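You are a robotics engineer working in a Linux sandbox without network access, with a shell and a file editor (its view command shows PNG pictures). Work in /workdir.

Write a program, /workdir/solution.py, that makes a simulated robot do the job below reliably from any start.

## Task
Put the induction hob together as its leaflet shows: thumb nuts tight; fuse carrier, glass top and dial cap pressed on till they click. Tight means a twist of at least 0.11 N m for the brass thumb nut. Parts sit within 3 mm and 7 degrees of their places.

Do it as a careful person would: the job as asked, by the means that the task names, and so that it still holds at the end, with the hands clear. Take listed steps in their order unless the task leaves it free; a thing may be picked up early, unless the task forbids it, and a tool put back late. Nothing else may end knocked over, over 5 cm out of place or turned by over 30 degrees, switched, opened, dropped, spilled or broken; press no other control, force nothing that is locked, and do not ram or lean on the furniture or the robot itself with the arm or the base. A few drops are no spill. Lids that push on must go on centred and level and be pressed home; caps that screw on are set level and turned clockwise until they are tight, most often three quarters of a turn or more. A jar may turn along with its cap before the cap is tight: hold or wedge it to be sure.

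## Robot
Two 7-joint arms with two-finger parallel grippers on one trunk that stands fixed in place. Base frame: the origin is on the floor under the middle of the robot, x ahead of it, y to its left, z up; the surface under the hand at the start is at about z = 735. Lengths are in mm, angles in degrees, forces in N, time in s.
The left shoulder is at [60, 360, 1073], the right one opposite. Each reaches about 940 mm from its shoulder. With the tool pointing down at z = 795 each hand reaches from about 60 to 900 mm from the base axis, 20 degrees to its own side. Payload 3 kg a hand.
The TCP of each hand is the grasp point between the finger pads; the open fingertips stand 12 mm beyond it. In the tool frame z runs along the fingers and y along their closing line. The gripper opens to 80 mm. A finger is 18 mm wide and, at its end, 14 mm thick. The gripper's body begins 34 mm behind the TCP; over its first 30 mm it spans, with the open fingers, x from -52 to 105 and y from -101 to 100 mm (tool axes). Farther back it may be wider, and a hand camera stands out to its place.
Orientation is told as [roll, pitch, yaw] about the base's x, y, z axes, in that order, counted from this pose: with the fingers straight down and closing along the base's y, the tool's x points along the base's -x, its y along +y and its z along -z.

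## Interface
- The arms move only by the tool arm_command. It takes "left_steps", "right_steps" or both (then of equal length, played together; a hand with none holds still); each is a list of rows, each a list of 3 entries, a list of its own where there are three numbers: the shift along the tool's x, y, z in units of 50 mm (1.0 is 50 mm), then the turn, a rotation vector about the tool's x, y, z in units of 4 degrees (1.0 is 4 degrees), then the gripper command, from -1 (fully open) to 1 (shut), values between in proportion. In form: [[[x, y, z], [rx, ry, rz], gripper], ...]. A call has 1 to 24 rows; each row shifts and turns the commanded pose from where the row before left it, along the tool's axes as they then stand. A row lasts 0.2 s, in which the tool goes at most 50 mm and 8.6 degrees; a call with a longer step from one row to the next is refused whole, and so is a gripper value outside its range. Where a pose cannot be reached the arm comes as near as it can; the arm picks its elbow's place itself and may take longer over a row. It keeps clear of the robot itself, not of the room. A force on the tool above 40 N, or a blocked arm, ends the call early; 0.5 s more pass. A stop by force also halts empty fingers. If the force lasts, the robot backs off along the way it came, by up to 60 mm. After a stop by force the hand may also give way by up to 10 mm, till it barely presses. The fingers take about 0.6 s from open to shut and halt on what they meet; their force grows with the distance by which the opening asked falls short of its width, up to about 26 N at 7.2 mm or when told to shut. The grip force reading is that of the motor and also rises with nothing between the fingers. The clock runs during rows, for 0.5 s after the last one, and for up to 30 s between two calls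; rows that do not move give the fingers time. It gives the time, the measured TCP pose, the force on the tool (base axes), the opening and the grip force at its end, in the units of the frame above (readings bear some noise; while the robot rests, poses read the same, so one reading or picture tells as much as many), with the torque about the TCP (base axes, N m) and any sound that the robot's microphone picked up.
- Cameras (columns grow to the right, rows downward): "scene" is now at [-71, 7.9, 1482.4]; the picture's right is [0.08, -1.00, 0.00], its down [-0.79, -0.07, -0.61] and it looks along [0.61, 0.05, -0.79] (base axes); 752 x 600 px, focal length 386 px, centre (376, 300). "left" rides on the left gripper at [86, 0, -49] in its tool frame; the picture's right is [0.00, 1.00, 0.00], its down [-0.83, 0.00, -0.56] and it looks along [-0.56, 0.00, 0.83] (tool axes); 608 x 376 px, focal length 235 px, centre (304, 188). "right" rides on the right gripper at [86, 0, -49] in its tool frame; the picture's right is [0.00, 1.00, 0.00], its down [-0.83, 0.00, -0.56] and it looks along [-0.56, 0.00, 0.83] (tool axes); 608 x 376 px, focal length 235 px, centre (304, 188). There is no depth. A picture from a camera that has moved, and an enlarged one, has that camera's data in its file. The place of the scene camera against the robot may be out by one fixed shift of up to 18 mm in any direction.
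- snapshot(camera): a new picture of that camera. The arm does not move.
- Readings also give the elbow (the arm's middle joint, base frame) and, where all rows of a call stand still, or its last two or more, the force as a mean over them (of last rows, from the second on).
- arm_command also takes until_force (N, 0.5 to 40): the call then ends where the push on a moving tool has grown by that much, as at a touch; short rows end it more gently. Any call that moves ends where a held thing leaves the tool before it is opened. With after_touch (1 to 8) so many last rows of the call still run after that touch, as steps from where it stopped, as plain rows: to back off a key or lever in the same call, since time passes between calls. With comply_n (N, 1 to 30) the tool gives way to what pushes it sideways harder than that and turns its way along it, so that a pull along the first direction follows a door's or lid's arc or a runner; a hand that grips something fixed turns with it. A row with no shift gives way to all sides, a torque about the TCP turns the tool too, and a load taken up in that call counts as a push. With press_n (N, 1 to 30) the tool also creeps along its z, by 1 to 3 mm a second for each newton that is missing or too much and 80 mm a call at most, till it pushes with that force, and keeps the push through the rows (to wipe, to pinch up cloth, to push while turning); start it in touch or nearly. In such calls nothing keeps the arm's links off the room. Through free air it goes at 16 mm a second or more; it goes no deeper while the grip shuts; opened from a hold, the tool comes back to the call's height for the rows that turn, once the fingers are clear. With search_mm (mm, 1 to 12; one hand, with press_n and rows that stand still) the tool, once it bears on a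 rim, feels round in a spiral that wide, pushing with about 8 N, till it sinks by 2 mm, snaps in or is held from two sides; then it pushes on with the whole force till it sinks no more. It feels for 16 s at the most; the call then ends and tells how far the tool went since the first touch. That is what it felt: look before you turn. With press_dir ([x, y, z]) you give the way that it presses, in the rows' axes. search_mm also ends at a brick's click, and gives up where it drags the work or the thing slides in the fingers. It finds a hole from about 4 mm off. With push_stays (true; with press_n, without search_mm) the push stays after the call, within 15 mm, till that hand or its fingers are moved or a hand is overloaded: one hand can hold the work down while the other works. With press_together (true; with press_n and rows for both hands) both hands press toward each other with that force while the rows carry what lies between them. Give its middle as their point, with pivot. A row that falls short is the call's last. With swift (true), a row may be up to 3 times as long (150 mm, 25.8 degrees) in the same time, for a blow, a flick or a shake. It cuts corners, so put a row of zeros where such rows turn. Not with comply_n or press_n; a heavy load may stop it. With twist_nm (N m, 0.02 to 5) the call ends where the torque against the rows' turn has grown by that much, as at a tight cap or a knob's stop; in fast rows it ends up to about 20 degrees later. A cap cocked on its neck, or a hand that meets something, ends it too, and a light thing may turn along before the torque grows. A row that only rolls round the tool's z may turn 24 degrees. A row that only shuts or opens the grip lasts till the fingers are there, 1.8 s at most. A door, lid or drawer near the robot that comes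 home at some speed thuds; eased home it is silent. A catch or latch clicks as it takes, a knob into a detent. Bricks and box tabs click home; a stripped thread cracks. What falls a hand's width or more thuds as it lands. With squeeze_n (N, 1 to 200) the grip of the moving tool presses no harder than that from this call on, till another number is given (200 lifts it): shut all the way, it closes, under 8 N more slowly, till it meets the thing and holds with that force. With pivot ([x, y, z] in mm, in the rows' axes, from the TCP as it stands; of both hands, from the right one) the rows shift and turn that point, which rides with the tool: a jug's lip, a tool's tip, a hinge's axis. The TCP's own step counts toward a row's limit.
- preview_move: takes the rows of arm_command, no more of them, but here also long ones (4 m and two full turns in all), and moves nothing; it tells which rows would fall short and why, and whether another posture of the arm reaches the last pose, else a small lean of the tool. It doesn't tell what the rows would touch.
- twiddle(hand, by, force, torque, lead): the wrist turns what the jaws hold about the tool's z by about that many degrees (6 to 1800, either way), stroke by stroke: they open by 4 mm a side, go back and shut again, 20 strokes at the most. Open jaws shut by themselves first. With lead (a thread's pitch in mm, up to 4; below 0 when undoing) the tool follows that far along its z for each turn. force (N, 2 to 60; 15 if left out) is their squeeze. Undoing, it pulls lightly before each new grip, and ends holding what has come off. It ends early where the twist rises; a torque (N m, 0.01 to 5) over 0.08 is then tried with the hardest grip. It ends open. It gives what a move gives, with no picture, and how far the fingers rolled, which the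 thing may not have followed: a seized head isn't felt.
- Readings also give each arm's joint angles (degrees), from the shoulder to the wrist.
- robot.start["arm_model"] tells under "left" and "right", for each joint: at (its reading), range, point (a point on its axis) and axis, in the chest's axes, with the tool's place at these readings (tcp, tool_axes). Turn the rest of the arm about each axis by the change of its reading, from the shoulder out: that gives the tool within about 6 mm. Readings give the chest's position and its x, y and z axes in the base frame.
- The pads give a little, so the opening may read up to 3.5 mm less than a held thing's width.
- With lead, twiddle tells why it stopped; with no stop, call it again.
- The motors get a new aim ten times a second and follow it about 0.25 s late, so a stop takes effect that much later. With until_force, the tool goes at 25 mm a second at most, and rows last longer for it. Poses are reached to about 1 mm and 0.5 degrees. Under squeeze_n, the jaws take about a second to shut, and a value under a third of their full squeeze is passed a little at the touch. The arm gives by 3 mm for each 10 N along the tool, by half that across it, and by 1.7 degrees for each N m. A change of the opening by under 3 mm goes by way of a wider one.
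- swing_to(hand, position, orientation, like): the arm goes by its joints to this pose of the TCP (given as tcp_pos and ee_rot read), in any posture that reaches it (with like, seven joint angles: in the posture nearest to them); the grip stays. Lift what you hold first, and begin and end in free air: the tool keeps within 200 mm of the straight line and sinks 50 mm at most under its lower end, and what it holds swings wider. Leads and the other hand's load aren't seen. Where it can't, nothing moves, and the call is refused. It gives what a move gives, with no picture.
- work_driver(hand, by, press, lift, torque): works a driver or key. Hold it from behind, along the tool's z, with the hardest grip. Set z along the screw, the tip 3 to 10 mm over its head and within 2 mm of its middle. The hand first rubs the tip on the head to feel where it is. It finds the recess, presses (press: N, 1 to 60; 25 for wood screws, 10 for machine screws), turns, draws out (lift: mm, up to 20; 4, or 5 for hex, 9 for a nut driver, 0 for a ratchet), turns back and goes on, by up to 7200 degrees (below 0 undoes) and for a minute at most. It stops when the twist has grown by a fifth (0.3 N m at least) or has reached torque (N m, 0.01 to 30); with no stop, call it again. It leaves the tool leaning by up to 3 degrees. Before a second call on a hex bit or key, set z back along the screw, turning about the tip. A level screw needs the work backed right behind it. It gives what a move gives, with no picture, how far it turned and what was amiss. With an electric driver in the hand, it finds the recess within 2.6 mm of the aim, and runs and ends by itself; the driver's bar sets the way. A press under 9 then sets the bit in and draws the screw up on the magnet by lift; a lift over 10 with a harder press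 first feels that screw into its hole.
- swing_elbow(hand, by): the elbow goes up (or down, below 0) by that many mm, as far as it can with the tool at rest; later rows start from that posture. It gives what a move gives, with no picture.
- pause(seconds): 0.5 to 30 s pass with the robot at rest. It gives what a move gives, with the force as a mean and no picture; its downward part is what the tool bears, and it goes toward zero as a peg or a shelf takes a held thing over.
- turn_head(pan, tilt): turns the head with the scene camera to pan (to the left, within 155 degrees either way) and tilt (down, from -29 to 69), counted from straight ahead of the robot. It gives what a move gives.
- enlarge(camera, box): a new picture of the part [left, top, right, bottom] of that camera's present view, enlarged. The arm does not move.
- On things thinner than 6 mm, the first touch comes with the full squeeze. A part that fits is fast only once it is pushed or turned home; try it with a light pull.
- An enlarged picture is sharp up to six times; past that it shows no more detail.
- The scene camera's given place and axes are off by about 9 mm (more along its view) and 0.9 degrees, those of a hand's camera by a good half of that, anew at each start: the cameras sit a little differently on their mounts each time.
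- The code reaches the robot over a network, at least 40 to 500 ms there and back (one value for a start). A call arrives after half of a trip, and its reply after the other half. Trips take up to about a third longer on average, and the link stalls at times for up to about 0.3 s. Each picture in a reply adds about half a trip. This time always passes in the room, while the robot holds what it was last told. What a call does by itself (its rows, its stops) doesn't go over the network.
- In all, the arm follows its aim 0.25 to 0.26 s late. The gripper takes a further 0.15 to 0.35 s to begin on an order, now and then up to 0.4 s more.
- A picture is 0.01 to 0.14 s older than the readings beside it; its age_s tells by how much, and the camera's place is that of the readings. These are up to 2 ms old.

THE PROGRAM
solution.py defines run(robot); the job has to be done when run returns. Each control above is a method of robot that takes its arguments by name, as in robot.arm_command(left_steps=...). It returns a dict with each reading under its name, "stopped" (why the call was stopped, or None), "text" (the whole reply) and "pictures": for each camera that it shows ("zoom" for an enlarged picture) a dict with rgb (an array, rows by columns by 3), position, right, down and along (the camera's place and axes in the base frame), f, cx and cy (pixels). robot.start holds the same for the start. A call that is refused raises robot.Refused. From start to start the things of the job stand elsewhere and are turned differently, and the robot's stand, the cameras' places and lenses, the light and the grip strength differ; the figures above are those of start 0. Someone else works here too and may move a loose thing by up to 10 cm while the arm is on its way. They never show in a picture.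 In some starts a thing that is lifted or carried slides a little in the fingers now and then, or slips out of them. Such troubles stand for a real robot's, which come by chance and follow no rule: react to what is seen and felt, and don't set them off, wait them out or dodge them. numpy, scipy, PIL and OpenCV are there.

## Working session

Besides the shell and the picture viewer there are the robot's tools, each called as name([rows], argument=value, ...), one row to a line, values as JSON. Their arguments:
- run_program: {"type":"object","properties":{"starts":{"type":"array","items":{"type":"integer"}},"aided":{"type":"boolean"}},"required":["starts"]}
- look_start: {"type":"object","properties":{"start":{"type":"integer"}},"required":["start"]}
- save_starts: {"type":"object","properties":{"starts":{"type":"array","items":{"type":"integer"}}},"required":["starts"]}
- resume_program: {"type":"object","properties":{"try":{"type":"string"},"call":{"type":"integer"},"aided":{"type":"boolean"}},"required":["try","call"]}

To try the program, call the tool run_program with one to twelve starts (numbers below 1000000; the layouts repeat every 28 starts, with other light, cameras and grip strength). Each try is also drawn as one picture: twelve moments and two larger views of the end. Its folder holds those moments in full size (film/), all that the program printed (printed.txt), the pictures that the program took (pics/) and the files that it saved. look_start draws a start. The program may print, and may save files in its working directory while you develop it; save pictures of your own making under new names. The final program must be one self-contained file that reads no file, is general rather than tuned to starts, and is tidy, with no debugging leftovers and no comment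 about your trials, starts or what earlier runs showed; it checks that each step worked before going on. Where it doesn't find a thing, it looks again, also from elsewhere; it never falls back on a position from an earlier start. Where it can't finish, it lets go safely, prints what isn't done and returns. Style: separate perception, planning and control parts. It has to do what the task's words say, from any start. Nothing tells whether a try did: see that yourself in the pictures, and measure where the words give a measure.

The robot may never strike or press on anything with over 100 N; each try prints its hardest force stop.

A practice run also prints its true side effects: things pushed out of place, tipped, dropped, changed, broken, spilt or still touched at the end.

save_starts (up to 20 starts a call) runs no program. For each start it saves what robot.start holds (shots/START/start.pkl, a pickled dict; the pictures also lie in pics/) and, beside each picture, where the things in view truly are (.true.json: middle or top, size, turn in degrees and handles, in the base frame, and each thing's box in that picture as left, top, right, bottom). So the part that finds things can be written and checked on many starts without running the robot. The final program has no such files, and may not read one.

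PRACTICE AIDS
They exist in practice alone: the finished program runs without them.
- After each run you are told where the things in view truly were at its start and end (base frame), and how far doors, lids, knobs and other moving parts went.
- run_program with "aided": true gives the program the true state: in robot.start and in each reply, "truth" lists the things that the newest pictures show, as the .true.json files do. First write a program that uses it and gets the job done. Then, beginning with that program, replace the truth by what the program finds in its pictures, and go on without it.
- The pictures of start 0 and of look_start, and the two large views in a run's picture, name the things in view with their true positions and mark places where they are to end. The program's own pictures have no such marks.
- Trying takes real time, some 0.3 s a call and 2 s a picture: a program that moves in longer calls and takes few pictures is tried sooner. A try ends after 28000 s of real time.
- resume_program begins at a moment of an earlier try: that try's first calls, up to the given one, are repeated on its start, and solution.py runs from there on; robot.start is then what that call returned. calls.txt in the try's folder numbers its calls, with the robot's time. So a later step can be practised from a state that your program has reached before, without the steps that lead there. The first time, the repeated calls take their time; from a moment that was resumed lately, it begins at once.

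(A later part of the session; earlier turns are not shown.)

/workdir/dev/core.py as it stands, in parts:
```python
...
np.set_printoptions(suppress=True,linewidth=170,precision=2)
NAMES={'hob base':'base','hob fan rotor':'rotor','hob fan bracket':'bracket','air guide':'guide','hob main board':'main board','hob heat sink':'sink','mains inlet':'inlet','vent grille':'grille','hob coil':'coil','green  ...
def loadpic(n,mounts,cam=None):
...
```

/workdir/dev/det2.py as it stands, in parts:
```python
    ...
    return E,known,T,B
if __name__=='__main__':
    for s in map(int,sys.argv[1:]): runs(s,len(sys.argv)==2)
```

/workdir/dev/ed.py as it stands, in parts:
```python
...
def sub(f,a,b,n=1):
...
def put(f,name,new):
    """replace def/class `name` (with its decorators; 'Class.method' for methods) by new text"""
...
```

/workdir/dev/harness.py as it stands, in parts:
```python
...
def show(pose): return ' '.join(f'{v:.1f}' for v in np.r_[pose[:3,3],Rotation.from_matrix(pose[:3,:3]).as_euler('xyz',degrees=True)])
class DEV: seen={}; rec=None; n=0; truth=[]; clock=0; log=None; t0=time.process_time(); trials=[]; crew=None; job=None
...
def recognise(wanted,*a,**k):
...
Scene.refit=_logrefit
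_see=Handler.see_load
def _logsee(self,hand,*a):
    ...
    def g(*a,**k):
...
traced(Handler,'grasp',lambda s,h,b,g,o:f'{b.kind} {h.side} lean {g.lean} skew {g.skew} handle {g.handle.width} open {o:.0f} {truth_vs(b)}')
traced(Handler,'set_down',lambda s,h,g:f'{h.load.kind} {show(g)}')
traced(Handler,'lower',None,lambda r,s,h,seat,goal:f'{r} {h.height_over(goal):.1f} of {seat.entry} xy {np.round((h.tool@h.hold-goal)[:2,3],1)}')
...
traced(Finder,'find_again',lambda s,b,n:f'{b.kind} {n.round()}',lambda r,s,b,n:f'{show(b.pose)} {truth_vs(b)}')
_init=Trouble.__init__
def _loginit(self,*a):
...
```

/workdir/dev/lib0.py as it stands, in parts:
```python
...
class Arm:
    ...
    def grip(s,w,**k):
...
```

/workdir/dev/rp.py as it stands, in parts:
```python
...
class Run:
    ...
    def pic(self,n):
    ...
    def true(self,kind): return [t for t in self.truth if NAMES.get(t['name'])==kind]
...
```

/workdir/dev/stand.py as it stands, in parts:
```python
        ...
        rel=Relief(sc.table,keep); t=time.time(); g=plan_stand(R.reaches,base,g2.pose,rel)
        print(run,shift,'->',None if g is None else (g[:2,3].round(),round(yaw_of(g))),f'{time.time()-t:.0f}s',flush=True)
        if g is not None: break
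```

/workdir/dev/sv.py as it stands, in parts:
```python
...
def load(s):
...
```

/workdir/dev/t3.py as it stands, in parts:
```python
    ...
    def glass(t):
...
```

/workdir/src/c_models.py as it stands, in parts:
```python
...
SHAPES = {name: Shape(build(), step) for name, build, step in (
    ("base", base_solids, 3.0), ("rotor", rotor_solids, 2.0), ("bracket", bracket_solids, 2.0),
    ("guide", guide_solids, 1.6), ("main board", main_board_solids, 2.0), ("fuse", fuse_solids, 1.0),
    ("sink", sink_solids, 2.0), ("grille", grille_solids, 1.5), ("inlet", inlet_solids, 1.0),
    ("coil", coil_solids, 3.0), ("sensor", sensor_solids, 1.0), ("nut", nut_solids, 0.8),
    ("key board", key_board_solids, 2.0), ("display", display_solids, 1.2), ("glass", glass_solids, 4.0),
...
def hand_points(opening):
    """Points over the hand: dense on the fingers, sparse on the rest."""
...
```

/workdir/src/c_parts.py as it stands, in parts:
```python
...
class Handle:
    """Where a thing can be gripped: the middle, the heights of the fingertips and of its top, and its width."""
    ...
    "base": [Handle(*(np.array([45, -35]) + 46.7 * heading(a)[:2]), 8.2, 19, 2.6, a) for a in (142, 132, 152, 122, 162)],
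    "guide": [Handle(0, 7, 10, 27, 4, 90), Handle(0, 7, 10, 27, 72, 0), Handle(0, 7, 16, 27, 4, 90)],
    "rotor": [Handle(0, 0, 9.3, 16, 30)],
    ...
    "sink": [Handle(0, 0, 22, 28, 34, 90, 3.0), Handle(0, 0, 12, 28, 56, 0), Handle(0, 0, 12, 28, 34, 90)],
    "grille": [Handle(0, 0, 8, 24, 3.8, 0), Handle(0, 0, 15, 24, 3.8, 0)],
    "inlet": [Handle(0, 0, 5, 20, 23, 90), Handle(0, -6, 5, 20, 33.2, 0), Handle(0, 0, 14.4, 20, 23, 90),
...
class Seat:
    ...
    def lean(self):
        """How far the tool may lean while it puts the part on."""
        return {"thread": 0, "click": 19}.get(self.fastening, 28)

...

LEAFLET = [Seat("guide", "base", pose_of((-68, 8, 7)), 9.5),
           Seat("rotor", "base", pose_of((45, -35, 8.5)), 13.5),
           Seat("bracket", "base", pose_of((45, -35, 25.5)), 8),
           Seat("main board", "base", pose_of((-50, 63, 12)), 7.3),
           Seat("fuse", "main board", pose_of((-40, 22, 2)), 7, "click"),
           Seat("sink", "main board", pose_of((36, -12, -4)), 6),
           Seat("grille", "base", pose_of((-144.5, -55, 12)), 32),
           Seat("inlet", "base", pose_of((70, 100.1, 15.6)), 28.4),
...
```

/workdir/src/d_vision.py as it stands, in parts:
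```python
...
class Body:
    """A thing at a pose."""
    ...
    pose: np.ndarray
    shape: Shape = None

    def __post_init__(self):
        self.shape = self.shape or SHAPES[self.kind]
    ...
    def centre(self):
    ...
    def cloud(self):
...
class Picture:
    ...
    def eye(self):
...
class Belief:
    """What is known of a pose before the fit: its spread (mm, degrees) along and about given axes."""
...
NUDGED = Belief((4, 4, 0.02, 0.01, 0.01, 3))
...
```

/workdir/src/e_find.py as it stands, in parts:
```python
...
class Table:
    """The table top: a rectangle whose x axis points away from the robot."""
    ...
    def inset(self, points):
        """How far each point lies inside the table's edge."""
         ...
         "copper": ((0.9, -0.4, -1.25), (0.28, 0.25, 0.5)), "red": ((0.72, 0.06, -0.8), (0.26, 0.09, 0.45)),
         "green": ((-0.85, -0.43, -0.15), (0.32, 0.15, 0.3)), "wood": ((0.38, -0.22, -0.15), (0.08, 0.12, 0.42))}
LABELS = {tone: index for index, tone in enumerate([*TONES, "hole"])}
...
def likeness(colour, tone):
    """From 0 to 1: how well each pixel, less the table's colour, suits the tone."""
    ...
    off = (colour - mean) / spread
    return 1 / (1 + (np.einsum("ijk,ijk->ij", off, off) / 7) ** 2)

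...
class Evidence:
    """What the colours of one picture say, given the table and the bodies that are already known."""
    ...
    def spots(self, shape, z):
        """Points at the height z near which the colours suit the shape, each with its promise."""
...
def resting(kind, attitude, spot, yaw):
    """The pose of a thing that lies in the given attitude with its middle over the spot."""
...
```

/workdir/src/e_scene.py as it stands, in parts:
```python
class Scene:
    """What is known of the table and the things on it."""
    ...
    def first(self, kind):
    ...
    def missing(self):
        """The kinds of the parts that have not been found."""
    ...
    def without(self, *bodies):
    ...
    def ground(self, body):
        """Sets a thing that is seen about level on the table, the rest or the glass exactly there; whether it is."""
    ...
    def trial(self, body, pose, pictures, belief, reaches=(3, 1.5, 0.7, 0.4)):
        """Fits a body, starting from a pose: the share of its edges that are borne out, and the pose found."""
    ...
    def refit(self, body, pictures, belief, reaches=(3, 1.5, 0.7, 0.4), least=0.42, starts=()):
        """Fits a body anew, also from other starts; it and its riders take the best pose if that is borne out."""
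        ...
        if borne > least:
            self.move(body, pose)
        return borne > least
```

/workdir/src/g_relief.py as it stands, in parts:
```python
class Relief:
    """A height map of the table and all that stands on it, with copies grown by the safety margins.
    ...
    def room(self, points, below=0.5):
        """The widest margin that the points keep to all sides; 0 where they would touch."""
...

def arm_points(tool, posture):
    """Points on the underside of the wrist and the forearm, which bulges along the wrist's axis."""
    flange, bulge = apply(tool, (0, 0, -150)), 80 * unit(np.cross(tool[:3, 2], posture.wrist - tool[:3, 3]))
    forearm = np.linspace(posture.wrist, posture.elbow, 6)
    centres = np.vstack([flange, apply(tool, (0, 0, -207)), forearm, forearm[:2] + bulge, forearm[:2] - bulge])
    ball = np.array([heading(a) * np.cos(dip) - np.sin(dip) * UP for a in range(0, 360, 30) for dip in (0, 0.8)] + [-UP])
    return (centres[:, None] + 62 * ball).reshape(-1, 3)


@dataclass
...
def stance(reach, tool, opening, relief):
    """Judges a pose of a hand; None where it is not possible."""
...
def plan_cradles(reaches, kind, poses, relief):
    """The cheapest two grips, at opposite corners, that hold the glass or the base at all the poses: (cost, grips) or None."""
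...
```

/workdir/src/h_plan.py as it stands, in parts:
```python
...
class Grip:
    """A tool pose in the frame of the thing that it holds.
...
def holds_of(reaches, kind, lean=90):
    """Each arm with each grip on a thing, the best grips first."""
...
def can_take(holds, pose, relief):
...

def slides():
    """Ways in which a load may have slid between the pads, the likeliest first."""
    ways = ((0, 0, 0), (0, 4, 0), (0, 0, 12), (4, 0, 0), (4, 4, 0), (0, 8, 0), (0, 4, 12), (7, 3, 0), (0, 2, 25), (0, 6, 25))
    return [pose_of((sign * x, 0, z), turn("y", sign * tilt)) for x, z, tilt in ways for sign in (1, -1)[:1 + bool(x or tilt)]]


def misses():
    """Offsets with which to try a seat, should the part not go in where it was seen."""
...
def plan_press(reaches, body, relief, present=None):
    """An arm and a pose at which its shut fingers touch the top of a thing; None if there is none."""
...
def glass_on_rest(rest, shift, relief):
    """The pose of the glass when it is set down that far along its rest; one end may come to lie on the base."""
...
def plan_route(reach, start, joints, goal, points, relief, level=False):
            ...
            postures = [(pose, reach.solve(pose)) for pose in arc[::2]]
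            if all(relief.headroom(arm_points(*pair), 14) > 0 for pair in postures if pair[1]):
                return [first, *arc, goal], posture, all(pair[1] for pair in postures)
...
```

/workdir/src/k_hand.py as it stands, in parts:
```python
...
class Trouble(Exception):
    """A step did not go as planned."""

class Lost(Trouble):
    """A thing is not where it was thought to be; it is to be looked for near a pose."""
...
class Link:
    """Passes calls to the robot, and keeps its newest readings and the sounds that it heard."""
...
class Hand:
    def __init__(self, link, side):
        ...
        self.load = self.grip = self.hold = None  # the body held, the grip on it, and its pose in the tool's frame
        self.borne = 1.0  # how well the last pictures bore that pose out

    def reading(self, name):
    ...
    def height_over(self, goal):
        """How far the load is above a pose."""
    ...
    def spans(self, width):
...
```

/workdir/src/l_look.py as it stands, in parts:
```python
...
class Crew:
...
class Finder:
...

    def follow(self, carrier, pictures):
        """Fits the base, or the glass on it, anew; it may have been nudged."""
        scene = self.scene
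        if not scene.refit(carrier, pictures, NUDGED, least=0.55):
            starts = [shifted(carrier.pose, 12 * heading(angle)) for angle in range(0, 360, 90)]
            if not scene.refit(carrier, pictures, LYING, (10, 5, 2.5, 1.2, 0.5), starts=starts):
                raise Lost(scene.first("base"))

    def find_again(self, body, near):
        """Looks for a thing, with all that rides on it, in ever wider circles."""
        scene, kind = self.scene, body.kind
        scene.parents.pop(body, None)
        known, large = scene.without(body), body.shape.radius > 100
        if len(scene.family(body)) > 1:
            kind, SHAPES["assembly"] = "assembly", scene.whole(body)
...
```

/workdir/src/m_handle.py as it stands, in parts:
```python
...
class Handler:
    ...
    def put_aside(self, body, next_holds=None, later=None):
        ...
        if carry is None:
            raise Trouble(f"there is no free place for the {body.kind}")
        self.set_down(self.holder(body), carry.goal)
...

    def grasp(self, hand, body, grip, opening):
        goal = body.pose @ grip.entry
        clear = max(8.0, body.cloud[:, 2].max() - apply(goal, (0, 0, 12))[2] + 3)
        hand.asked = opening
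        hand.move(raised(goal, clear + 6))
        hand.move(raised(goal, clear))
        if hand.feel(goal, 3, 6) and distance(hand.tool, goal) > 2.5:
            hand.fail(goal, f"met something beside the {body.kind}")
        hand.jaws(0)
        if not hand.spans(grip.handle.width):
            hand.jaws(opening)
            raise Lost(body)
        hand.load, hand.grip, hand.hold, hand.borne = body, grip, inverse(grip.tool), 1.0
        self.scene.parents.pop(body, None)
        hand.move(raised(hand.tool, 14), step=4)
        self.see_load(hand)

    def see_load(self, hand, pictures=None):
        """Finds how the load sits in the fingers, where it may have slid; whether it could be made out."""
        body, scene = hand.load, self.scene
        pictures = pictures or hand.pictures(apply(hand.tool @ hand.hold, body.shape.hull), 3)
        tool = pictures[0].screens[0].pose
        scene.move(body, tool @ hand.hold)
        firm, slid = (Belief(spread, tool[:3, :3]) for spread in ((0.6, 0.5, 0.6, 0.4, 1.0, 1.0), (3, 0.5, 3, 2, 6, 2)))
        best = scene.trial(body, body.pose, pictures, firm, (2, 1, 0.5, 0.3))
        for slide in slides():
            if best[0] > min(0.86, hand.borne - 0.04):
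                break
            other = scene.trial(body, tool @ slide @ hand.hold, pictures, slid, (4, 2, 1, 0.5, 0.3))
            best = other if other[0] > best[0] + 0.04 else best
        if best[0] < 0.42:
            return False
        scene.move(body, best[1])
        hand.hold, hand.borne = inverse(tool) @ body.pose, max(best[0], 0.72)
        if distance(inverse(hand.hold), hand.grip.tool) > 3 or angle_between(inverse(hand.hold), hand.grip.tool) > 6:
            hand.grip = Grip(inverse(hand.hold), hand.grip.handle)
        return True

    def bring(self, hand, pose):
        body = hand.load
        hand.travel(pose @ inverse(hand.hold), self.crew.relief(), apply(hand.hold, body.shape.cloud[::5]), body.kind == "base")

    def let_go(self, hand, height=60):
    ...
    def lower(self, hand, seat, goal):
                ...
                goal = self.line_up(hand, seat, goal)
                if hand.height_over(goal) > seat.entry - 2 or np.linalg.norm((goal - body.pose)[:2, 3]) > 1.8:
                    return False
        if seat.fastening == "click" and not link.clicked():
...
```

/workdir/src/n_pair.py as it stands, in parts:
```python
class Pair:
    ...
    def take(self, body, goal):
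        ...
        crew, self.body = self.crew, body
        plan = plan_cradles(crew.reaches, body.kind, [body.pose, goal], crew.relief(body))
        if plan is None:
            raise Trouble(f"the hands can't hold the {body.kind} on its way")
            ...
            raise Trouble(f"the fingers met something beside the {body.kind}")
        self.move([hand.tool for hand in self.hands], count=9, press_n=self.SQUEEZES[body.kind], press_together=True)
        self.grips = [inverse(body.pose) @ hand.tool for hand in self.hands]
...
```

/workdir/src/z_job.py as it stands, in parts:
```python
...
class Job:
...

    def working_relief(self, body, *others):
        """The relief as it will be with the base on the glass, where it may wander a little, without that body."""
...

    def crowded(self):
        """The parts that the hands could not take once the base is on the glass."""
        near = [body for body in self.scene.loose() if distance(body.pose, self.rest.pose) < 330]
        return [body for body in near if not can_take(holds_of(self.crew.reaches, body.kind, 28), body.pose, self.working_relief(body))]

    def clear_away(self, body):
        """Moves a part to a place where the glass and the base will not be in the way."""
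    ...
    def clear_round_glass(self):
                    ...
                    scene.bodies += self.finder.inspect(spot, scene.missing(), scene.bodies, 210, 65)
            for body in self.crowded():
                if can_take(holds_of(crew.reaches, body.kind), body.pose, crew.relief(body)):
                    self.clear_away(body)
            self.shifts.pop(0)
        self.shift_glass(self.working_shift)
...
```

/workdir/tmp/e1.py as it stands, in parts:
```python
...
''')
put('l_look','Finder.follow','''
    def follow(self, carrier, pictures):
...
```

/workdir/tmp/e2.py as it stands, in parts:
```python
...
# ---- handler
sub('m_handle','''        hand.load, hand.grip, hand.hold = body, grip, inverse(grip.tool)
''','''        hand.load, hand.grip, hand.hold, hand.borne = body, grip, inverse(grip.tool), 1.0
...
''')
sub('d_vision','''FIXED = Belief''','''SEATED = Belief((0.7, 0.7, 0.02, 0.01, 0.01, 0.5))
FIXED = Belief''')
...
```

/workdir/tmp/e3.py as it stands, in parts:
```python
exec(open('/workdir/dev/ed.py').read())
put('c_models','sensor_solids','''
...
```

```bash
cd /workdir; python3 - <<'E'
exec(open('/workdir/dev/ed.py').read())
# glint
sub('e_find','''         "green": ((-0.85''','''         "glint": ((0.13, -0.18, 0.5), (0.06, 0.13, 0.2)),
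         "green": ((-0.85''')
sub('e_find','''    return 1 / (1 + (np.einsum("ijk,ijk->ij", off, off) / 7) ** 2)''','''    like = 1 / (1 + (np.einsum("ijk,ijk->ij", off, off) / 7) ** 2)
    return np.maximum(like, likeness(colour, "glint")) if tone == "brass" else like''')
sub('c_parts','pose_of((-68, 8, 7))','pose_of((-68, 7.7, 7))')
sub('c_parts','pose_of((-144.5, -55, 12))','pose_of((-144.5, -55.2, 12))')
sub('d_vision','''    shape: Shape = None
''','''    shape: Shape = None
    borne: float = 1.0  # how well the last pictures bore that pose out
''')
sub('e_scene','''            self.move(body, pose)
        return borne > least''','''            self.move(body, pose)
            body.borne = borne
        return borne > least''')
sub('k_hand','''        self.borne = 1.0  # how well the last pictures bore that pose out
''','')
put('l_look','Finder.follow','''
    def follow(self, carrier, pictures):
        """Fits the base, or the glass on it, anew if the pictures show it; it may have been nudged."""
        scene, before = self.scene, carrier.pose
        borne, pose = scene.trial(carrier, before, pictures, NUDGED)
        if borne > 0.7 and distance(pose, before) < 0.8:
            scene.move(carrier, pose)
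        elif borne:
            starts = [shifted(before, 12 * heading(angle)) for angle in range(0, 360, 90) if borne < 0.55]
            if not scene.refit(carrier, pictures, NUDGED, (10, 5, 2.5, 1.2, 0.5), max(borne - 0.02, 0.42), starts):
                if borne < 0.5:
                    raise Lost(scene.first("base"))
                scene.move(carrier, pose)
''')
put('m_handle','Handler.grasp','''
    def grasp(self, hand, body, grip, opening):
        goal = body.pose @ grip.entry
        clear = max(8.0, body.cloud[:, 2].max() - apply(goal, (0, 0, 12))[2] + 3)
        hand.asked = opening
        hand.move(raised(goal, clear + 6))
        hand.move(raised(goal, clear))
        met = hand.feel(goal, 3, 6) or (distance(hand.tool, goal) > 1.2 and hand.feel(goal, 3, 6))
        if met and distance(hand.tool, goal) > 2.5:
            hand.fail(goal, f"met something beside the {body.kind}")
        hand.jaws(0)
        if not hand.spans(grip.handle.width):
            hand.jaws(opening)
            raise Lost(body)
        off_centre = pose_of(apply(inverse(hand.tool), goal[:3, 3]) * (1, 0, 1))
        hand.load, hand.grip, hand.hold = body, grip, off_centre @ inverse(grip.tool)
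        self.scene.parents.pop(body, None)
        hand.move(raised(hand.tool, 14), step=4)
        self.see_load(hand)
''')
put('m_handle','Handler.see_load','''
    def see_load(self, hand, pictures=None):
        """Finds how the load sits in the fingers, where it may have slid; whether it could be made out."""
        body, scene = hand.load, self.scene
        pictures = pictures or hand.pictures(apply(hand.tool @ hand.hold, body.shape.hull), 3)
        tool = pictures[0].screens[0].pose
        scene.move(body, tool @ hand.hold)
        firm, loose = (Belief(spread, tool[:3, :3]) for spread in ((1, 0.5, 1, 0.4, 1, 1), (2, 0.5, 2, 1, 3, 1)))
        borne, pose = scene.trial(body, body.pose, pictures, firm, (2, 1, 0.5, 0.3))
        best = borne
        for slide in slides():
            if best > min(0.93, body.borne - 0.05):
                break
            other = scene.trial(body, tool @ slide @ hand.hold, pictures, loose, (2.5, 1, 0.5, 0.3))
            score = other[0] - 0.03 - 0.005 * angle_between(other[1], body.pose)
            if score > best:
                best, (borne, pose) = score, other
        if borne < 0.42:
            return False
        scene.move(body, pose)
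        hand.hold, body.borne = inverse(tool) @ pose, max(borne, 0.7)
        if distance(inverse(hand.hold), hand.grip.tool) > 3 or angle_between(inverse(hand.hold), hand.grip.tool) > 6:
            hand.grip = Grip(inverse(hand.hold), hand.grip.handle)
        return True
''')
put('h_plan','slides','''
def slides():
    """Ways in which a load may have slid and turned between the pads, the likeliest first."""
    ways = ((0, 2.5, 0), (0, 5.5, 0), (3, 0, 0), (3, 3.5, 0), (0, -3, 0), (0, 8.5, 0), (3, 7, 0), (6, 2, 0),
            (0, 1, 10), (0, 5, 10), (0, 2, 22), (0, 6, 22))
    return [pose_of((sign * x, 0, z), turn("y", sign * tilt)) for x, z, tilt in ways for sign in (1, -1)[:1 + bool(x or tilt)]]
''')
sub('m_handle','''                if hand.height_over(goal) > seat.entry - 2 or np.linalg.norm((goal - body.pose)[:2, 3]) > 1.8:
                    return False''','''                height, aside = hand.height_over(goal), np.linalg.norm((goal - body.pose)[:2, 3])
                if height > seat.entry - 2 or aside > (3.5 if height < 2.5 else 1.8):
                    return False''')
sub('c_parts','''        return {"thread": 0, "click": 19}.get(self.fastening, 28)''','''        return 10 if self.kind == "coil" else {"thread": 0, "click": 19}.get(self.fastening, 28)''')
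E
python3 tmp/a3.py | head -6; for d in runs/02[234]_start*; do echo -n "$(basename $d):$(ls $d | grep -cE 's_(survey|clear)') "; done
```

```text
214 [235 233 179] [ 0.13 -0.04  0.46] [-0.12 -0.21  5.03] 0.97324747 True
{'nut': (np.float64(0.22), array([374., 120., 800.])), 'sensor': (np.float64(0.12), array([401., 158., 803.]))}
215 [252 250 201] [ 0.12 -0.    0.5 ] [-0.12 -0.21  5.06] 0.9322344 True
{'nut': (np.float64(0.12), array([374., 114., 800.])), 'sensor': (np.float64(0.12), array([404., 175., 744.]))}
217 [255 255 161] [ 0.12 -0.24  0.44] [-0.12 -0.2   5.14] 0.9978497 True
{'nut': (np.float64(0.17), array([653.,  15., 744.]))}
022_start0:2 022_start10:2 022_start4:2 022_start5:2 023_start0:2 023_start1:2 023_start10:2 023_start2:2 023_start4:2 023_start5:2 024_start28:2 024_start31:2 024_start34:2 024_start35:2 024_start36:2 024_start37:2 024_start39:2 024_start41:1 024_start42:2 024_start44:2 
```

```bash
cd /workdir; cat > tmp/a3.py <<'E'
exec(open('/workdir/dev/rp.py').read())
R=Run('024_start36'); sc=R.scene; g=sc.first('glass'); g.pose=g.pose@pose_of((-61,0,0))
for n in (214,215,217):
    p=R.pic(n); e=Evidence(p,sc.table)
    print({b.kind:(round(m,2),b.centre.round()) for b,m in recognise(['nut','sensor'],[e],sc.bodies,sc.floor,least=.1).items()})
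E
python3 tmp/a3.py; ls runs/019_start*/s_survey.json; grep -n "Reach\|joints\|reading" src/n_pair.py | head
```

```text
{'nut': (np.float64(0.79), array([367., 118., 741.]))}
{'nut': (np.float64(0.8), array([366., 118., 741.]))}
{'sensor': (np.float64(0.9), array([501., -13., 744.])), 'nut': (np.float64(0.89), array([367., 118., 741.]))}
runs/019_start0/s_survey.json
runs/019_start1/s_survey.json
runs/019_start10/s_survey.json
runs/019_start11/s_survey.json
runs/019_start2/s_survey.json
runs/019_start3/s_survey.json
runs/019_start4/s_survey.json
runs/019_start5/s_survey.json
runs/019_start7/s_survey.json
17:        return float((right.reading("force") - left.reading("force")) @ line / 2)
26:        return float(sum(hand.reading("force")[2] for hand in self.hands))
```

```bash
cd /workdir; cat > tmp/a6.py <<'E'
exec(open('/workdir/dev/core.py').read())
import collections
want=collections.Counter(['base','rack','rest','leaflet']+[s.kind for s in LEAFLET])
for s in range(28):
    T={}
    for f in glob.glob(f'shots/{s}/pics/*.true.json')+glob.glob(f'shots/{s+28}/pics/*.true.json'):
        d=json.load(open(f)); d=d if isinstance(d,list) else d['things']
        for t in d: T[t['name'],tuple(t['centre'])]=t
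    have=collections.Counter(NAMES.get(n,'leaflet' if 'leaf' in n else n) for n,_ in T)
    print(s,dict(want-have),dict(have-want))
print(list(T.values())[0])
E
python3 tmp/a6.py
```

```text
0 {'rack': 1, 'rest': 1, 'leaflet': 1, 'sensor': 1, 'nut': 1} {'sink': 1}
1 {'rack': 1, 'rest': 1, 'leaflet': 1, 'glass': 1, 'cap': 1} {}
2 {'rack': 1, 'rest': 1, 'leaflet': 1, 'nut': 1, 'cap': 1} {}
3 {'rack': 1, 'rest': 1, 'leaflet': 1, 'cap': 1} {'base': 1, 'rotor': 1, 'bracket': 1, 'guide': 1, 'sink': 1, 'sensor': 1}
4 {'rack': 1, 'rest': 1, 'leaflet': 1, 'nut': 1, 'cap': 1} {}
5 {'rack': 1, 'rest': 1, 'leaflet': 1, 'nut': 1, 'cap': 1} {}
6 {'rack': 1, 'rest': 1, 'leaflet': 1, 'nut': 1, 'cap': 1} {}
7 {'rack': 1, 'rest': 1, 'leaflet': 1, 'glass': 1, 'cap': 1} {}
8 {'rack': 1, 'rest': 1, 'leaflet': 1, 'sensor': 1, 'nut': 1} {}
9 {'rack': 1, 'rest': 1, 'leaflet': 1, 'nut': 1, 'display': 1} {}
10 {'rack': 1, 'rest': 1, 'leaflet': 1, 'inlet': 1, 'cap': 1} {}
11 {'rack': 1, 'rest': 1, 'leaflet': 1, 'glass': 1, 'cap': 1} {}
12 {'rack': 1, 'rest': 1, 'leaflet': 1, 'glass': 1, 'cap': 1} {}
13 {'rack': 1, 'rest': 1, 'leaflet': 1, 'glass': 1, 'cap': 1} {}
14 {'rack': 1, 'rest': 1, 'leaflet': 1, 'nut': 1, 'cap': 1} {}
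15 {'rack': 1, 'rest': 1, 'leaflet': 1, 'glass': 1, 'cap': 1} {}
16 {'rack': 1, 'rest': 1, 'leaflet': 1, 'glass': 1, 'cap': 1} {}
17 {'rack': 1, 'rest': 1, 'leaflet': 1, 'nut': 1, 'cap': 1} {}
18 {'rack': 1, 'rest': 1, 'leaflet': 1, 'sensor': 1, 'cap': 1} {}
19 {'rack': 1, 'rest': 1, 'leaflet': 1, 'glass': 1, 'cap': 1} {}
20 {'rack': 1, 'rest': 1, 'leaflet': 1, 'glass': 1, 'cap': 1} {}
21 {'rack': 1, 'rest': 1, 'leaflet': 1, 'glass': 1, 'cap': 1} {}
22 {'rack': 1, 'rest': 1, 'leaflet': 1, 'sensor': 1, 'cap': 1} {}
23 {'rack': 1, 'rest': 1, 'leaflet': 1, 'nut': 1, 'cap': 1} {}
24 {'rack': 1, 'rest': 1, 'leaflet': 1, 'inlet': 1, 'cap': 1} {}
25 {'rack': 1, 'rest': 1, 'leaflet': 1, 'nut': 2} {}
26 {'rack': 1, 'rest': 1, 'leaflet': 1, 'inlet': 1, 'cap': 1} {}
27 {'rack': 1, 'rest': 1, 'leaflet': 1, 'glass': 1, 'cap': 1} {}
{'name': 'hob base', 'centre': [733.0, 310.0, 761.0], 'size': [292.0, 216.0, 52.0], 'yaw': -133.0, 'tilt': 0, 'foot_top_z': [735.0, 787.0], 'box': [213, 130, 404, 285]}
```

```bash
cd /workdir; cat > dev/dry.py <<'E'
"""kinematic dry run of the job: python3 dev/dry.py RUN_startS[:seed] ...  (seed shuffles the small parts)"""
exec(open('/workdir/dev/core.py').read())
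import traceback
V=os.environ.get('V'); OUT=[]
def note(*a):
    OUT.append(' '.join(map(str,a)))
    if V: print('  ',*a)
class Robot:
    class Refused(Exception): pass
def play(self,rows,**k):
    for s,r,_ in rows: self._tool=squared(self._tool@pose_of(np.multiply(s,50),from_rotvec(np.radians(np.multiply(r,4)))))
    return dict(stopped=None,text='')
def reading(self,name):
    p=self.reach.solve(self._tool); self._j=p.joints if p else getattr(self,'_j',np.zeros(7)); return self._j
Hand.play=play; Hand.reading=reading; Hand.tool=property(lambda s:s._tool); Hand.wound=False
Hand.opening=property(lambda s:s.grip.handle.width if s.load else s.asked); Hand.spans=lambda s,w:True; Hand.pictures=lambda s,*a:[]; Hand.snapshot=lambda s:None
def swing(self,goal,*a): self._tool=goal; note('swing')
Hand.swing=swing; Link.clicked=lambda s:True
Finder.confirm=lambda s,b,p:s.scene.ground(b); Finder.follow=lambda *a:None; Handler.see_parent=lambda *a:None; Scene.refit=lambda *a,**k:True
def see_load(s,hand,*a): s.scene.move(hand.load,hand.tool@hand.hold); return True
Handler.see_load=see_load; Handler.error=lambda *a:(0,0)
def lower(s,hand,seat,goal): hand._tool=raised(goal,hand.grip.handle.short)@inverse(hand.hold); return True
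Handler.lower=lower
def tighten(s,body,seat,hand): s.let_go(hand,45); return hand
Handler.tighten=tighten
def pmove(s,goals,*a,**k):
    if k.get('press_together'): goals=s.spread(goals,-6)
    for h,g in zip(s.hands,goals): h._tool=g
    return dict(stopped=None,text='')
Pair.move=pmove; Pair.squeeze=property(lambda s:s.SQUEEZES[s.body.kind]); Pair.lower=lambda s,goal,*a:s.carry(raised(goal,0)@pose_of(np.r_[RNG.uniform(-2,2,2),0]*(s.body.kind=='glass' and goal[2,3]<770)))
def confirm(s,b,p):
    if b.kind=='glass' and getattr(b,'_at',None) is not b.pose and tilt_of(b.pose)<.3: s.scene.move(b,b.pose@pose_of(np.r_[RNG.uniform(-1.2,1.2,2),0]))
    s.scene.ground(b); b._at=b.pose
Finder.confirm=confirm
def inspect(s,spot,kinds,known,*a,**k):
    if s.crew.view(spot,210) is None: note('NOVIEW'); return []
    g=s.scene.first('glass'); out=[b for b in HID if np.linalg.norm((b.centre-spot)[:2])<75 and abs(apply(inverse(g.pose),b.centre)[0])>160]
    for b in out: HID.remove(b)
    return out
Finder.inspect=inspect; Finder.overview=lambda s:[]; Finder.search=lambda s,p:None
def wrapf(cls,name,f):
    o=getattr(cls,name)
    def g(*a,**k): f(*a); return o(*a,**k)
    setattr(cls,name,g)
wrapf(Handler,'grasp',lambda s,h,b,g,o:note(f'{b.kind[:4]}{h.side[0].upper()}{g.lean or ""}'+(f'@{h.reach.span(b.centre):.0f}' if h.reach.span(b.centre)>800 else '')))
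wrapf(Handler,'set_down',lambda s,h,g:note('>'))
wrapf(Pair,'take',lambda s,b,g:note('PAIR'+b.kind[0]))
_i=Trouble.__init__
def ti(s,*a): _i(s,*a); note('[!'+a[0]+' @'+' '.join(f.name for f in traceback.extract_stack()[-6:-1] if f.name not in('g','__init__'))+']')
Trouble.__init__=ti
def setup(run,seed=None):
    global HID,RNG
    RNG=np.random.default_rng(seed or 0); d=json.load(open(f'/workdir/runs/{run}/s_survey.json')); robot=Robot()
    robot.start=json.load(open('/workdir/runs/024_start28/s_survey.json'))['start'] if 'start' not in d else d['start']
    crew=Crew.__new__(Crew); crew.link=Link(robot); crew.hands=[Hand(crew.link,s) for s in('left','right')]; crew.reaches=[h.reach for h in crew.hands]; crew._relief=None,None; crew.surveyed=True
    crew.scene=sc=Scene(Table(*map(np.array,d['table']))); dz=735-sc.table.z; sc.table.pose[2,3]=735; sc.bodies=[Body(k,np.array(p)) for k,p,_ in d['bodies'] if k in SHAPES]
    for b in sc.bodies:
        if b.kind!='column': b.pose=raised(b.pose,dz)
    sc.first('glass').pose[2,3]=763; sc.first('base').pose[2,3]=735; rest=sc.first('rest'); rest.pose[2,3]=735
    if not sc.first('column'): sc.bodies+=[Body('column',pose_of(r.shoulder-360*UP)) for r in crew.reaches]
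    T=[t for f in sorted(glob.glob(f'/workdir/runs/{run}/s_clear.json')) for t in json.load(open(f))['truth']]; HID=[]; slots=[(140,90),(-140,-85),(140,-90),(-135,80)]
    for kind in sc.missing():
        c=[t for t in T if NAMES.get(t['name'])==kind and abs(t['foot_top_z'][0]-735)<1.5 and np.all(np.abs(apply(inverse(rest.pose),t['centre'])[:2])<(165,125)) and all(np.linalg.norm(b.centre-t['centre'])>15 for b in HID+sc.loose())]
        spot,yaw=(np.r_[c[0]['centre'][:2],735],c[0]['yaw']) if c else (apply(rest.pose,(*slots[len(HID)],0)),30)
        HID.append(Body(kind,resting(kind,np.eye(3),spot,yaw)))
    if seed:
        for group in (('guide','grille','rotor','bracket'),('fuse','inlet','nut','cap','sensor','display','sink'),('coil','main board','key board')):
            B=[b for b in sc.loose(*group) if b.pose[2,3]<736]; spots=[b.centre*(1,1,0)+735*UP for b in B]
            for _ in range(300):
                new=[Body(b.kind,resting(b.kind,np.eye(3),spots[k]+np.r_[RNG.uniform(-12,12,2),0],RNG.uniform(0,360))) for b,k in zip(B,RNG.permutation(len(B)))]
                if all(Relief(sc.table,sc.without(*B)+[o for o in new if o is not n]).room(n.cloud[::3]+UP*3)>=6 and sc.table.inset(n.cloud).min()>5 and min(r.span(n.centre) for r in crew.reaches)<880 for n in new):
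                    for b,n in zip(B,new): b.pose=n.pose
                    break
    for h in crew.hands: h._tool=h.reach.from_polar((550,-12*h.reach.sign,1335,0,0,33*h.reach.sign))
    return crew,Job(crew)
if __name__=='__main__':
  for arg in sys.argv[1:]:
    run,_,seed=arg.partition(':'); OUT.clear(); t=time.time(); crew,job=setup(run,int(seed or 0)); job.TRIES=2
    try:
        job.run(); ok='OK'
        if plan_press(crew.reaches,job.glass,crew.relief()) is None: note('NOPRESS')
    except Trouble: ok='FAIL'
    except Exception: ok='CRASH'; note(traceback.format_exc()[-600:])
    print(arg[4:].replace('start',''),ok,f'{time.time()-t:.0f}s',OUT.count('>'),' '.join(o for o in OUT if V or len(o)>7 or o[:4]=='PAIR' or ok=='' ) if os.environ.get('Q') else ' '.join(OUT).replace(' >','>'),flush=True)
E
echo "024_start28 023_start1 023_start2 023_start4 023_start5 024_start34 024_start35 024_start36 024_start37 023_start10 024_start39 024_start41 024_start42 024_start44" > tmp/known; time (cat tmp/known | xargs -P2 -n7 env OMP_NUM_THREADS=1 python3 dev/dry.py | cut -c1-520)
```

```text
28 OK 30s 4 PAIRg nutR10> PAIRg sensL19> PAIRg baseL> guidR10 rotoR bracL mainR fuseR10@803 sinkL> sinkL grilR28@800 inleR19 coilL10@802 sensL nutR nutL nutR key R dispR PAIRb PAIRg capR
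36 OK 53s 9 inleR> PAIRg nutL> PAIRg nutR10> sensL10> PAIRg baseL> guidL28@844 rotoL bracL mainR fuseL> fuseL sinkL19> sinkL grilR28@861> grilL inleR coilL38@873> coilL sensR nutL nutL nutR key R dispR PAIRb PAIRg capL
1 OK 43s 5 PAIRg PAIRg fuseR10> PAIRg baseR19@855> guidR10 rotoR bracL19@838 mainL fuseR10 sinkL grilR inleR28 coilR sensR19 nutR10> nutR nutR19> nutR nutR10> nutR key R dispR PAIRb PAIRg capR
2 OK 22s 4 PAIRg nutR10> baseR> guidR rotoR bracR mainR fuseR28> fuseR sinkR grilR28 inleR coilR10 sensR10 nutR nutR10> nutR nutR key R10 dispR28 PAIRb PAIRg capR
37 OK 42s 6 PAIRg PAIRg nutR10> dispR10> PAIRg baseR10@816> guidR19 rotoR bracL mainL fuseR28> fuseR sinkR> sinkR grilR10 inleL coilR sensR nutL28@858> nutL nutL nutR key R dispR PAIRb PAIRg capL10
4 FAIL 30s 6 PAIRg nutR> PAIRg rotoL10> PAIRg baseL> guidR19 rotoL bracL mainR fuseL sinkL10> sinkL grilR28 inleL> inleL coilL28@852> coilL sensR10 nutR nutR [!there is no free place for the nut @run mount seat fetch put_aside] [!there is no free place for the nut @run mount seat fetch put_aside]
10 OK 40s 6 PAIRg PAIRg inleL47> PAIRg baseL> guidL19@821 rotoL bracL mainL fuseR sinkL grilR47@887> grilL inleL coilL28@849> coilL sensR nutR10> nutR nutR> nutL nutL key R10 dispR PAIRb PAIRg capR
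5 OK 41s 6 PAIRg nutL10> PAIRg nutR> PAIRg baseL> guidR47@873> guidR rotoL bracL mainR fuseR sinkR grilR28@838 inleR coilL28@853> coilL sensR nutL19> nutL nutL nutR key R dispR PAIRb PAIRg capR
39 OK 39s 5 baseL> guidR10 rotoL10@802 bracL mainR fuseR sinkR28@853> sinkR grilR10 inleL> inleL coilL38@877> coilL sensL nutL10> nutL nutL nutL key R dispR PAIRb PAIRg capR
41 FAIL 7s 0 PAIRg PAIRg [!the hands can't hold the glass on its way @clear_round_glass shift_glass lay take] PAIRg [!the hands can't hold the glass on its way @clear_round_glass shift_glass lay take]
34 OK 33s 5 inleR> nutR19> PAIRg nutL10> PAIRg baseL> guidR19@838 rotoL bracL mainL fuseR sinkR grilR inleL coilL10@816 sensR10 nutL10> nutL nutR nutL key R dispR10@803 PAIRb PAIRg capL
42 OK 41s 6 nutL19> PAIRg PAIRg nutR10> PAIRg baseL> guidR28@831 rotoL bracL mainR fuseL sinkL> sinkL grilL28@864 inleL coilL28@839> coilL sensL10 nutR28> nutR nutL nutR key R dispR PAIRb PAIRg capR
35 OK 25s 3 PAIRg nutR10> PAIRg baseL> guidR10 rotoL bracL mainR fuseL> fuseL sinkR19@810 grilR inleR28 coilL10@813 sensR nutL nutR nutR key R dispR PAIRb PAIRg capR
44 FAIL 28s 4 PAIRg nutR> PAIRg dispL10> inleR> PAIRg baseL> [!there is no free place for the guide @run mount seat fetch put_aside] [!there is no free place for the guide @run mount seat fetch put_aside]
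real	4m11.793s
user	5m29.175s
sys	2m4.074s
```

```bash
cd /workdir; cat > tmp/a7.py <<'E'
exec(open('/workdir/dev/core.py').read())
import collections
D=collections.defaultdict(list)
for run in open('tmp/known').read().split():
    d=json.load(open(f'runs/{run}/s_survey.json')); T=np.array(d['table'][0]); 
    D['table'].append(f"({T[0,3]:.0f},{T[1,3]:.0f},{yaw_of(T):.0f}|{d['table'][1][0]:.0f},{d['table'][1][1]:.0f})")
    for k,p,_ in d['bodies']:
        if k in('column','rest','ring','shaft'): continue
        r=inverse(T)@np.array(p); D[k].append(f"{r[0,3]:.0f},{r[1,3]:.0f}"+(f"/{yaw_of(r):.0f}" if k in('base','glass','main board','key board','guide') else ''))
for k,v in D.items(): print(k,' '.join(v))
E
python3 tmp/a7.py | cut -c1-330
```

```text
table (764,153,45|443,384) (746,-175,0|444,383) (753,-482,0|447,384) (787,124,45|446,383) (794,126,45|443,380) (758,156,45|442,379) (761,157,45|446,381) (835,222,45|442,385) (700,-224,-0|448,385) (797,263,45|442,379) (790,126,45|445,377) (700,-229,-0|442,383) (798,195,46|444,379) (789,121,45|442,379)
glass -258,175/177 -243,156/180 -251,162/180 -272,146/178 -248,153/180 -257,167/-179 -253,172/178 -260,157/179 -248,154/-180 -264,155/179 -252,155/175 -299,178/166 -248,159/179 -257,151/-179
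base 82,187/180 87,181/-180 84,177/180 86,173/-179 98,169/179 83,181/-180 81,193/-175 95,187/-177 112,181/-179 83,182/180 99,166/178 88,181/-179 125,173/-179 135,179/-176
leaflet 169,-257 134,-263 142,-246 74,-256 149,-256 144,-262 133,-253 131,-252 120,-259 129,-258 157,-257 132,-254 131,-252 153,-263
main board -287,-101/-178 -296,-99/-180 -294,-98/173 -307,-111/-175 -301,-96/-178 -234,-103/-1 -299,-98/-180 -268,-123/-172 -282,-111/-178 -299,-98/-180 -309,-131/173 -276,-95/176 -274,-100/178 -284,-98/-176
coil 85,-36 90,-51 76,-47 89,-60 84,-56 96,-54 98,-46 92,-46 142,-49 104,-58 130,-60 122,-58 82,-52 90,-56
key board -310,-175/-90 -308,-173/-92 -288,-180/-91 -305,-196/96 -265,-195/-89 -273,-267/176 -296,-263/166 -301,-267/133 -327,-267/-154 -239,-244/172 -287,-276/-154 -270,-180/-92 -357,-255/-145 -364,-242/161
rack -264,-13 -238,-11 -248,-8 -240,-19 -246,-18 -242,-15 -244,-13 -242,-7 -247,-21 -244,-12 -244,-17 -258,-4 -274,-8 -241,-15
guide -98,-98/-177 -148,-309/-139 -123,-154/14 -125,-120/179 -139,-311/-100 -126,-278/-172 -111,-104/-178 -115,-130/108 -82,-124/-20 -151,-173/9 -148,-159/-170 -309,-275/127 -189,-269/49 -106,-287/-86
bracket 80,329 130,342 36,359 111,325 115,315 92,332 135,366 54,338 77,333 51,340 147,335 106,335 107,323 105,334
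nut -116,356 -68,368 -198,329 -54,42 -112,316 -266,368 -142,328 -110,318 -109,209 -124,305 -151,326 -393,304 -115,341 -352,358 -76,349 186,355 -60,335 -339,327 -395,341 -90,361 -150,310 49,338 -22,310 -147,325 6,325 -297,313 -102,293 -199,335 -242,306
display -98,-42 -237,-13 -414,-112 -233,-349 -182,-114 -135,-221 -407,-72 -242,-7 -243,-12 -377,-223 -410,-187 -387,-144 -339,-15
cap -262,362 -266,319 -267,326 -233,332 -409,333 -62,338 -179,346 -183,336 -122,327 -280,321 -291,334 -69,337 -188,321 -308,316
sink -201,-16 -409,-66 -324,-292 -178,-19 -365,-292 -350,-257 -162,-279 -181,-7 -185,-28 -179,-80 -110,-229 -196,-7 -213,-10 -177,-17
fuse -168,-270 -373,6 -331,336 -408,-76 -261,-264 -350,-159 -395,3 -380,-24 -126,-246 -383,-29 -370,-21 -387,-48 -414,-95 -214,-178
rotor -290,-281 -72,-89 -87,-49 -80,-51 -76,-29 -68,-28 -82,-29 -38,-40 -86,-48 -42,-57 -52,-70 -75,-33 -70,-45
grille -124,-176 -218,-290 -135,-243 -180,-215 -123,-216 -116,-130 -153,-181 -173,-214 -147,-317 -143,-259 -188,-251 -171,-245 -139,-182 -134,-206
inlet -406,339 -387,323 -204,342 -353,321 -332,322 -300,339 -233,332 -339,328 -420,-47 -344,338 -274,362 7,338 -387,284
sensor -115,-189 -385,-3 -294,-18 -300,-16 -387,5 -365,-258 -201,-257 -317,-213 -421,-43 -149,-200 -409,6 -147,-137
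```

```bash
cd /workdir; python3 - <<'E'
exec(open('/workdir/dev/ed.py').read())
sub('c_parts','''    "guide": [Handle(0, 7, 10, 27, 4, 90), Handle(0, 7, 10, 27, 72, 0), Handle(0, 7, 16, 27, 4, 90)],''','''    "guide": [Handle(0, 7, 10, 27, 4, 90), Handle(0, 7, 10, 27, 72, 0), Handle(0, 7, 16, 27, 4, 90),
              Handle(-26, 7, 10, 27, 4, 90), Handle(26, 7, 10, 27, 4, 90)],''')
sub('c_parts','''    "grille": [Handle(0, 0, 8, 24, 3.8, 0), Handle(0, 0, 15, 24, 3.8, 0)],''','''    "grille": [Handle(0, 0, 8, 24, 3.8, 0), Handle(0, 0, 15, 24, 3.8, 0), Handle(0, -14, 8, 24, 3.8, 0), Handle(0, 14, 8, 24, 3.8, 0)],''')
put('g_relief','arm_points','''
def arm_points(tool, posture):
    """Points under the wrist and the forearm, which bulges along the wrist's axis and may lie lower than planned."""
    flange, bulge = apply(tool, (0, 0, -150)), 80 * unit(np.cross(tool[:3, 2], posture.wrist - tool[:3, 3]))
    forearm = np.linspace(posture.wrist, posture.elbow, 6) - 25 * UP
    centres = np.vstack([flange, apply(tool, (0, 0, -207)), forearm, forearm[:2] + bulge, forearm[:2] - bulge])
    ball = np.array([heading(a) * np.cos(dip) - np.sin(dip) * UP for a in range(0, 360, 30) for dip in (0, 0.8)] + [-UP])
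    return (centres[:, None] + 62 * ball).reshape(-1, 3)
''')
sub('k_hand','''class Lost(Trouble):''','''class NoWay(Trouble):
    """No move could be planned."""


class Lost(Trouble):''')
sub('m_handle','raise Trouble(f"there is no free place','raise NoWay(f"there is no free place')
put('z_job','Job.crowded','''
    def crowded(self):
        """The parts that the hands could hardly take once the base is on the glass."""
        holds = functools.partial(holds_of, self.crew.reaches, lean=28)
        return [body for body in self.scene.loose() if not can_take(holds(body.kind), body.pose, self.working_relief(body))]
''')
sub('z_job','''            for body in self.crowded():
                if can_take(holds_of(crew.reaches, body.kind), body.pose, crew.relief(body)):
                    self.clear_away(body)
''','''            for body in self.crowded():
                with contextlib.suppress(NoWay):
                    self.clear_away(body)
''')
sub('n_pair','''        plan = plan_cradles(crew.reaches, body.kind, [body.pose, goal], crew.relief(body))
        if plan is None:''','''        starts = [shifted(body.pose, share * unit(goal[:3, 3] - body.pose[:3, 3])) for share in (0, 4, 8)]
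        plan = next(filter(None, (plan_cradles(crew.reaches, body.kind, [start, goal], crew.relief(body)) for start in starts)), None)
        if plan is None:''')
E
cat > tmp/a8.py <<'E'
exec(open('/workdir/dev/dry.py').read().split("if __name__")[0])
crew,job=setup('023_start4'); job.TRIES=1
try: job.run()
except Trouble: pass
print(OUT)
sc=crew.scene
for b in sc.loose(): print(b.kind,b.centre.round(),apply(inverse(job.rest.pose),b.centre).round(),[round(r.span(b.centre)) for r in crew.reaches],can_take(holds_of(crew.reaches,b.kind),b.pose,crew.relief(b)),can_take(holds_of(crew.reaches,b.kind),b.pose,job.working_relief(b)))
E
python3 tmp/a8.py
```

```text
['[!there is no free place for the nut @<module> run clear_round_glass clear_away put_aside]', 'PAIRg', 'nutR', '>', 'PAIRg', '[!there is no free place for the nut @<module> run clear_round_glass clear_away put_aside]', 'rotoL10', '>', 'PAIRg', 'baseL', '>', 'guidR10', 'rotoL', 'bracL', 'mainR', 'fuseL', 'sinkL10', '>', 'sinkL', 'grilR28', 'inleL', '>', 'inleL', 'coilL28@852', '>', 'coilL', 'sensR10', 'nutR', 'nutR', '[!there is no free place for the nut @run mount seat fetch put_aside]']
key board [ 713. -231.  752.] [ 20. 343.  17.] [881, 666] True True
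display [ 873. -288.  744.] [-57. 494.   9.] [1039, 816] True True
cap [387. 190. 743.] [ -32. -187.    8.] [368, 640] True True
nut [436. -91. 741.] [126.  51.   6.] [587, 462] False False
```

```bash
cd /workdir; cat > tmp/a8.py <<'E'
exec(open('/workdir/dev/dry.py').read().split("if __name__")[0])
crew,job=setup('023_start4'); sc=crew.scene; print([(b.kind,apply(inverse(job.rest.pose),b.centre).round()) for b in HID])
sc.bodies+=HID; nut=HID[-1]
print(show(inverse(job.rest.pose)@job.base.pose))
for sh in (-58,-62,-66):
  g=glass_on_rest(job.rest.pose,sh,Relief(sc.table,[job.base])); print(sh,g is not None and show(inverse(job.rest.pose)@g)); job.glass.pose=g
  for nut in HID:
    rel=crew.relief(nut); c=collections.Counter()
    for reach,grip in holds_of(crew.reaches,'nut'):
        tool=nut.pose@grip.entry; room=rel.room(apply(tool,hand_points(24))); p=reach.solve(tool)
        c[grip.lean,room,p is not None,bool(stance(reach,tool,24,rel))]+=room>0
    print({k:v for k,v in c.items() if v})
E
python3 tmp/a8.py; grep -E "clear_away|shift_glass|clear_round" runs/023_start4/log.txt
```

```text
[('rotor', array([140.,  90.,   8.])), ('nut', array([126.,  51.,   6.]))]
[-356.55  -39.3     0.07    0.01    0.      2.67]
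-58 [-57.8   -0.    35.75  -0.     3.     0.  ]
{(10, 3, True, True): 2, (10, 6, True, True): 2, (19, 3, True, True): 4, (19, 1, True, True): 5, (19, 1, True, False): 1, (19, 6, True, True): 2, (28, 3, True, True): 2, (28, 3, False, False): 2, (28, 6, True, False): 5, (28, 6, True, True): 3, (38, 3, True, True): 1, (38, 3, False, False): 1, (38, 6, True, True): 2, (38, 6, False, False): 1, (38, 6, True, False): 1, (47, 3, True, True): 1, (47, 3, False, False): 1, (47, 6, True, False): 1, (47, 6, False, False): 1, (47, 6, True, True): 2}
{}
-62 [-61.79  -0.    35.96  -0.     3.     0.  ]
{(10, 3, True, True): 2, (10, 6, True, True): 2, (19, 3, True, True): 8, (19, 6, True, True): 3, (19, 6, True, False): 1, (28, 3, True, True): 2, (28, 3, False, False): 2, (28, 6, True, False): 5, (28, 6, True, True): 3, (38, 3, True, True): 1, (38, 3, False, False): 1, (38, 6, True, True): 2, (38, 6, False, False): 1, (38, 6, True, False): 1, (47, 3, True, True): 1, (47, 3, False, False): 1, (47, 6, True, False): 1, (47, 6, False, False): 1, (47, 6, True, True): 2}
{}
-66 [-65.79  -0.    36.16  -0.     3.     0.  ]
{(10, 1, True, True): 4, (10, 3, True, True): 2, (10, 6, True, True): 2, (19, 3, True, True): 4, (19, 6, True, True): 7, (19, 6, True, False): 1, (28, 3, True, True): 2, (28, 3, False, False): 2, (28, 6, True, False): 5, (28, 6, True, True): 3, (38, 3, True, True): 1, (38, 3, False, False): 1, (38, 6, True, True): 2, (38, 6, False, False): 1, (38, 6, True, False): 1, (47, 3, True, True): 1, (47, 3, False, False): 1, (47, 6, True, False): 1, (47, 6, False, False): 1, (47, 6, True, True): 2}
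{}
[103 241s] shift_glass 0.0
[103 241s] shift_glass 62.0
[139 299s] clear_away nut [-160.  -69.    6.]
[167 340s] shift_glass -62.0
[202 385s] clear_away nut [126.  52.   6.]
[229 425s] shift_glass 0.0
[253 458s] clear_round_glass -> ['rotor']
```

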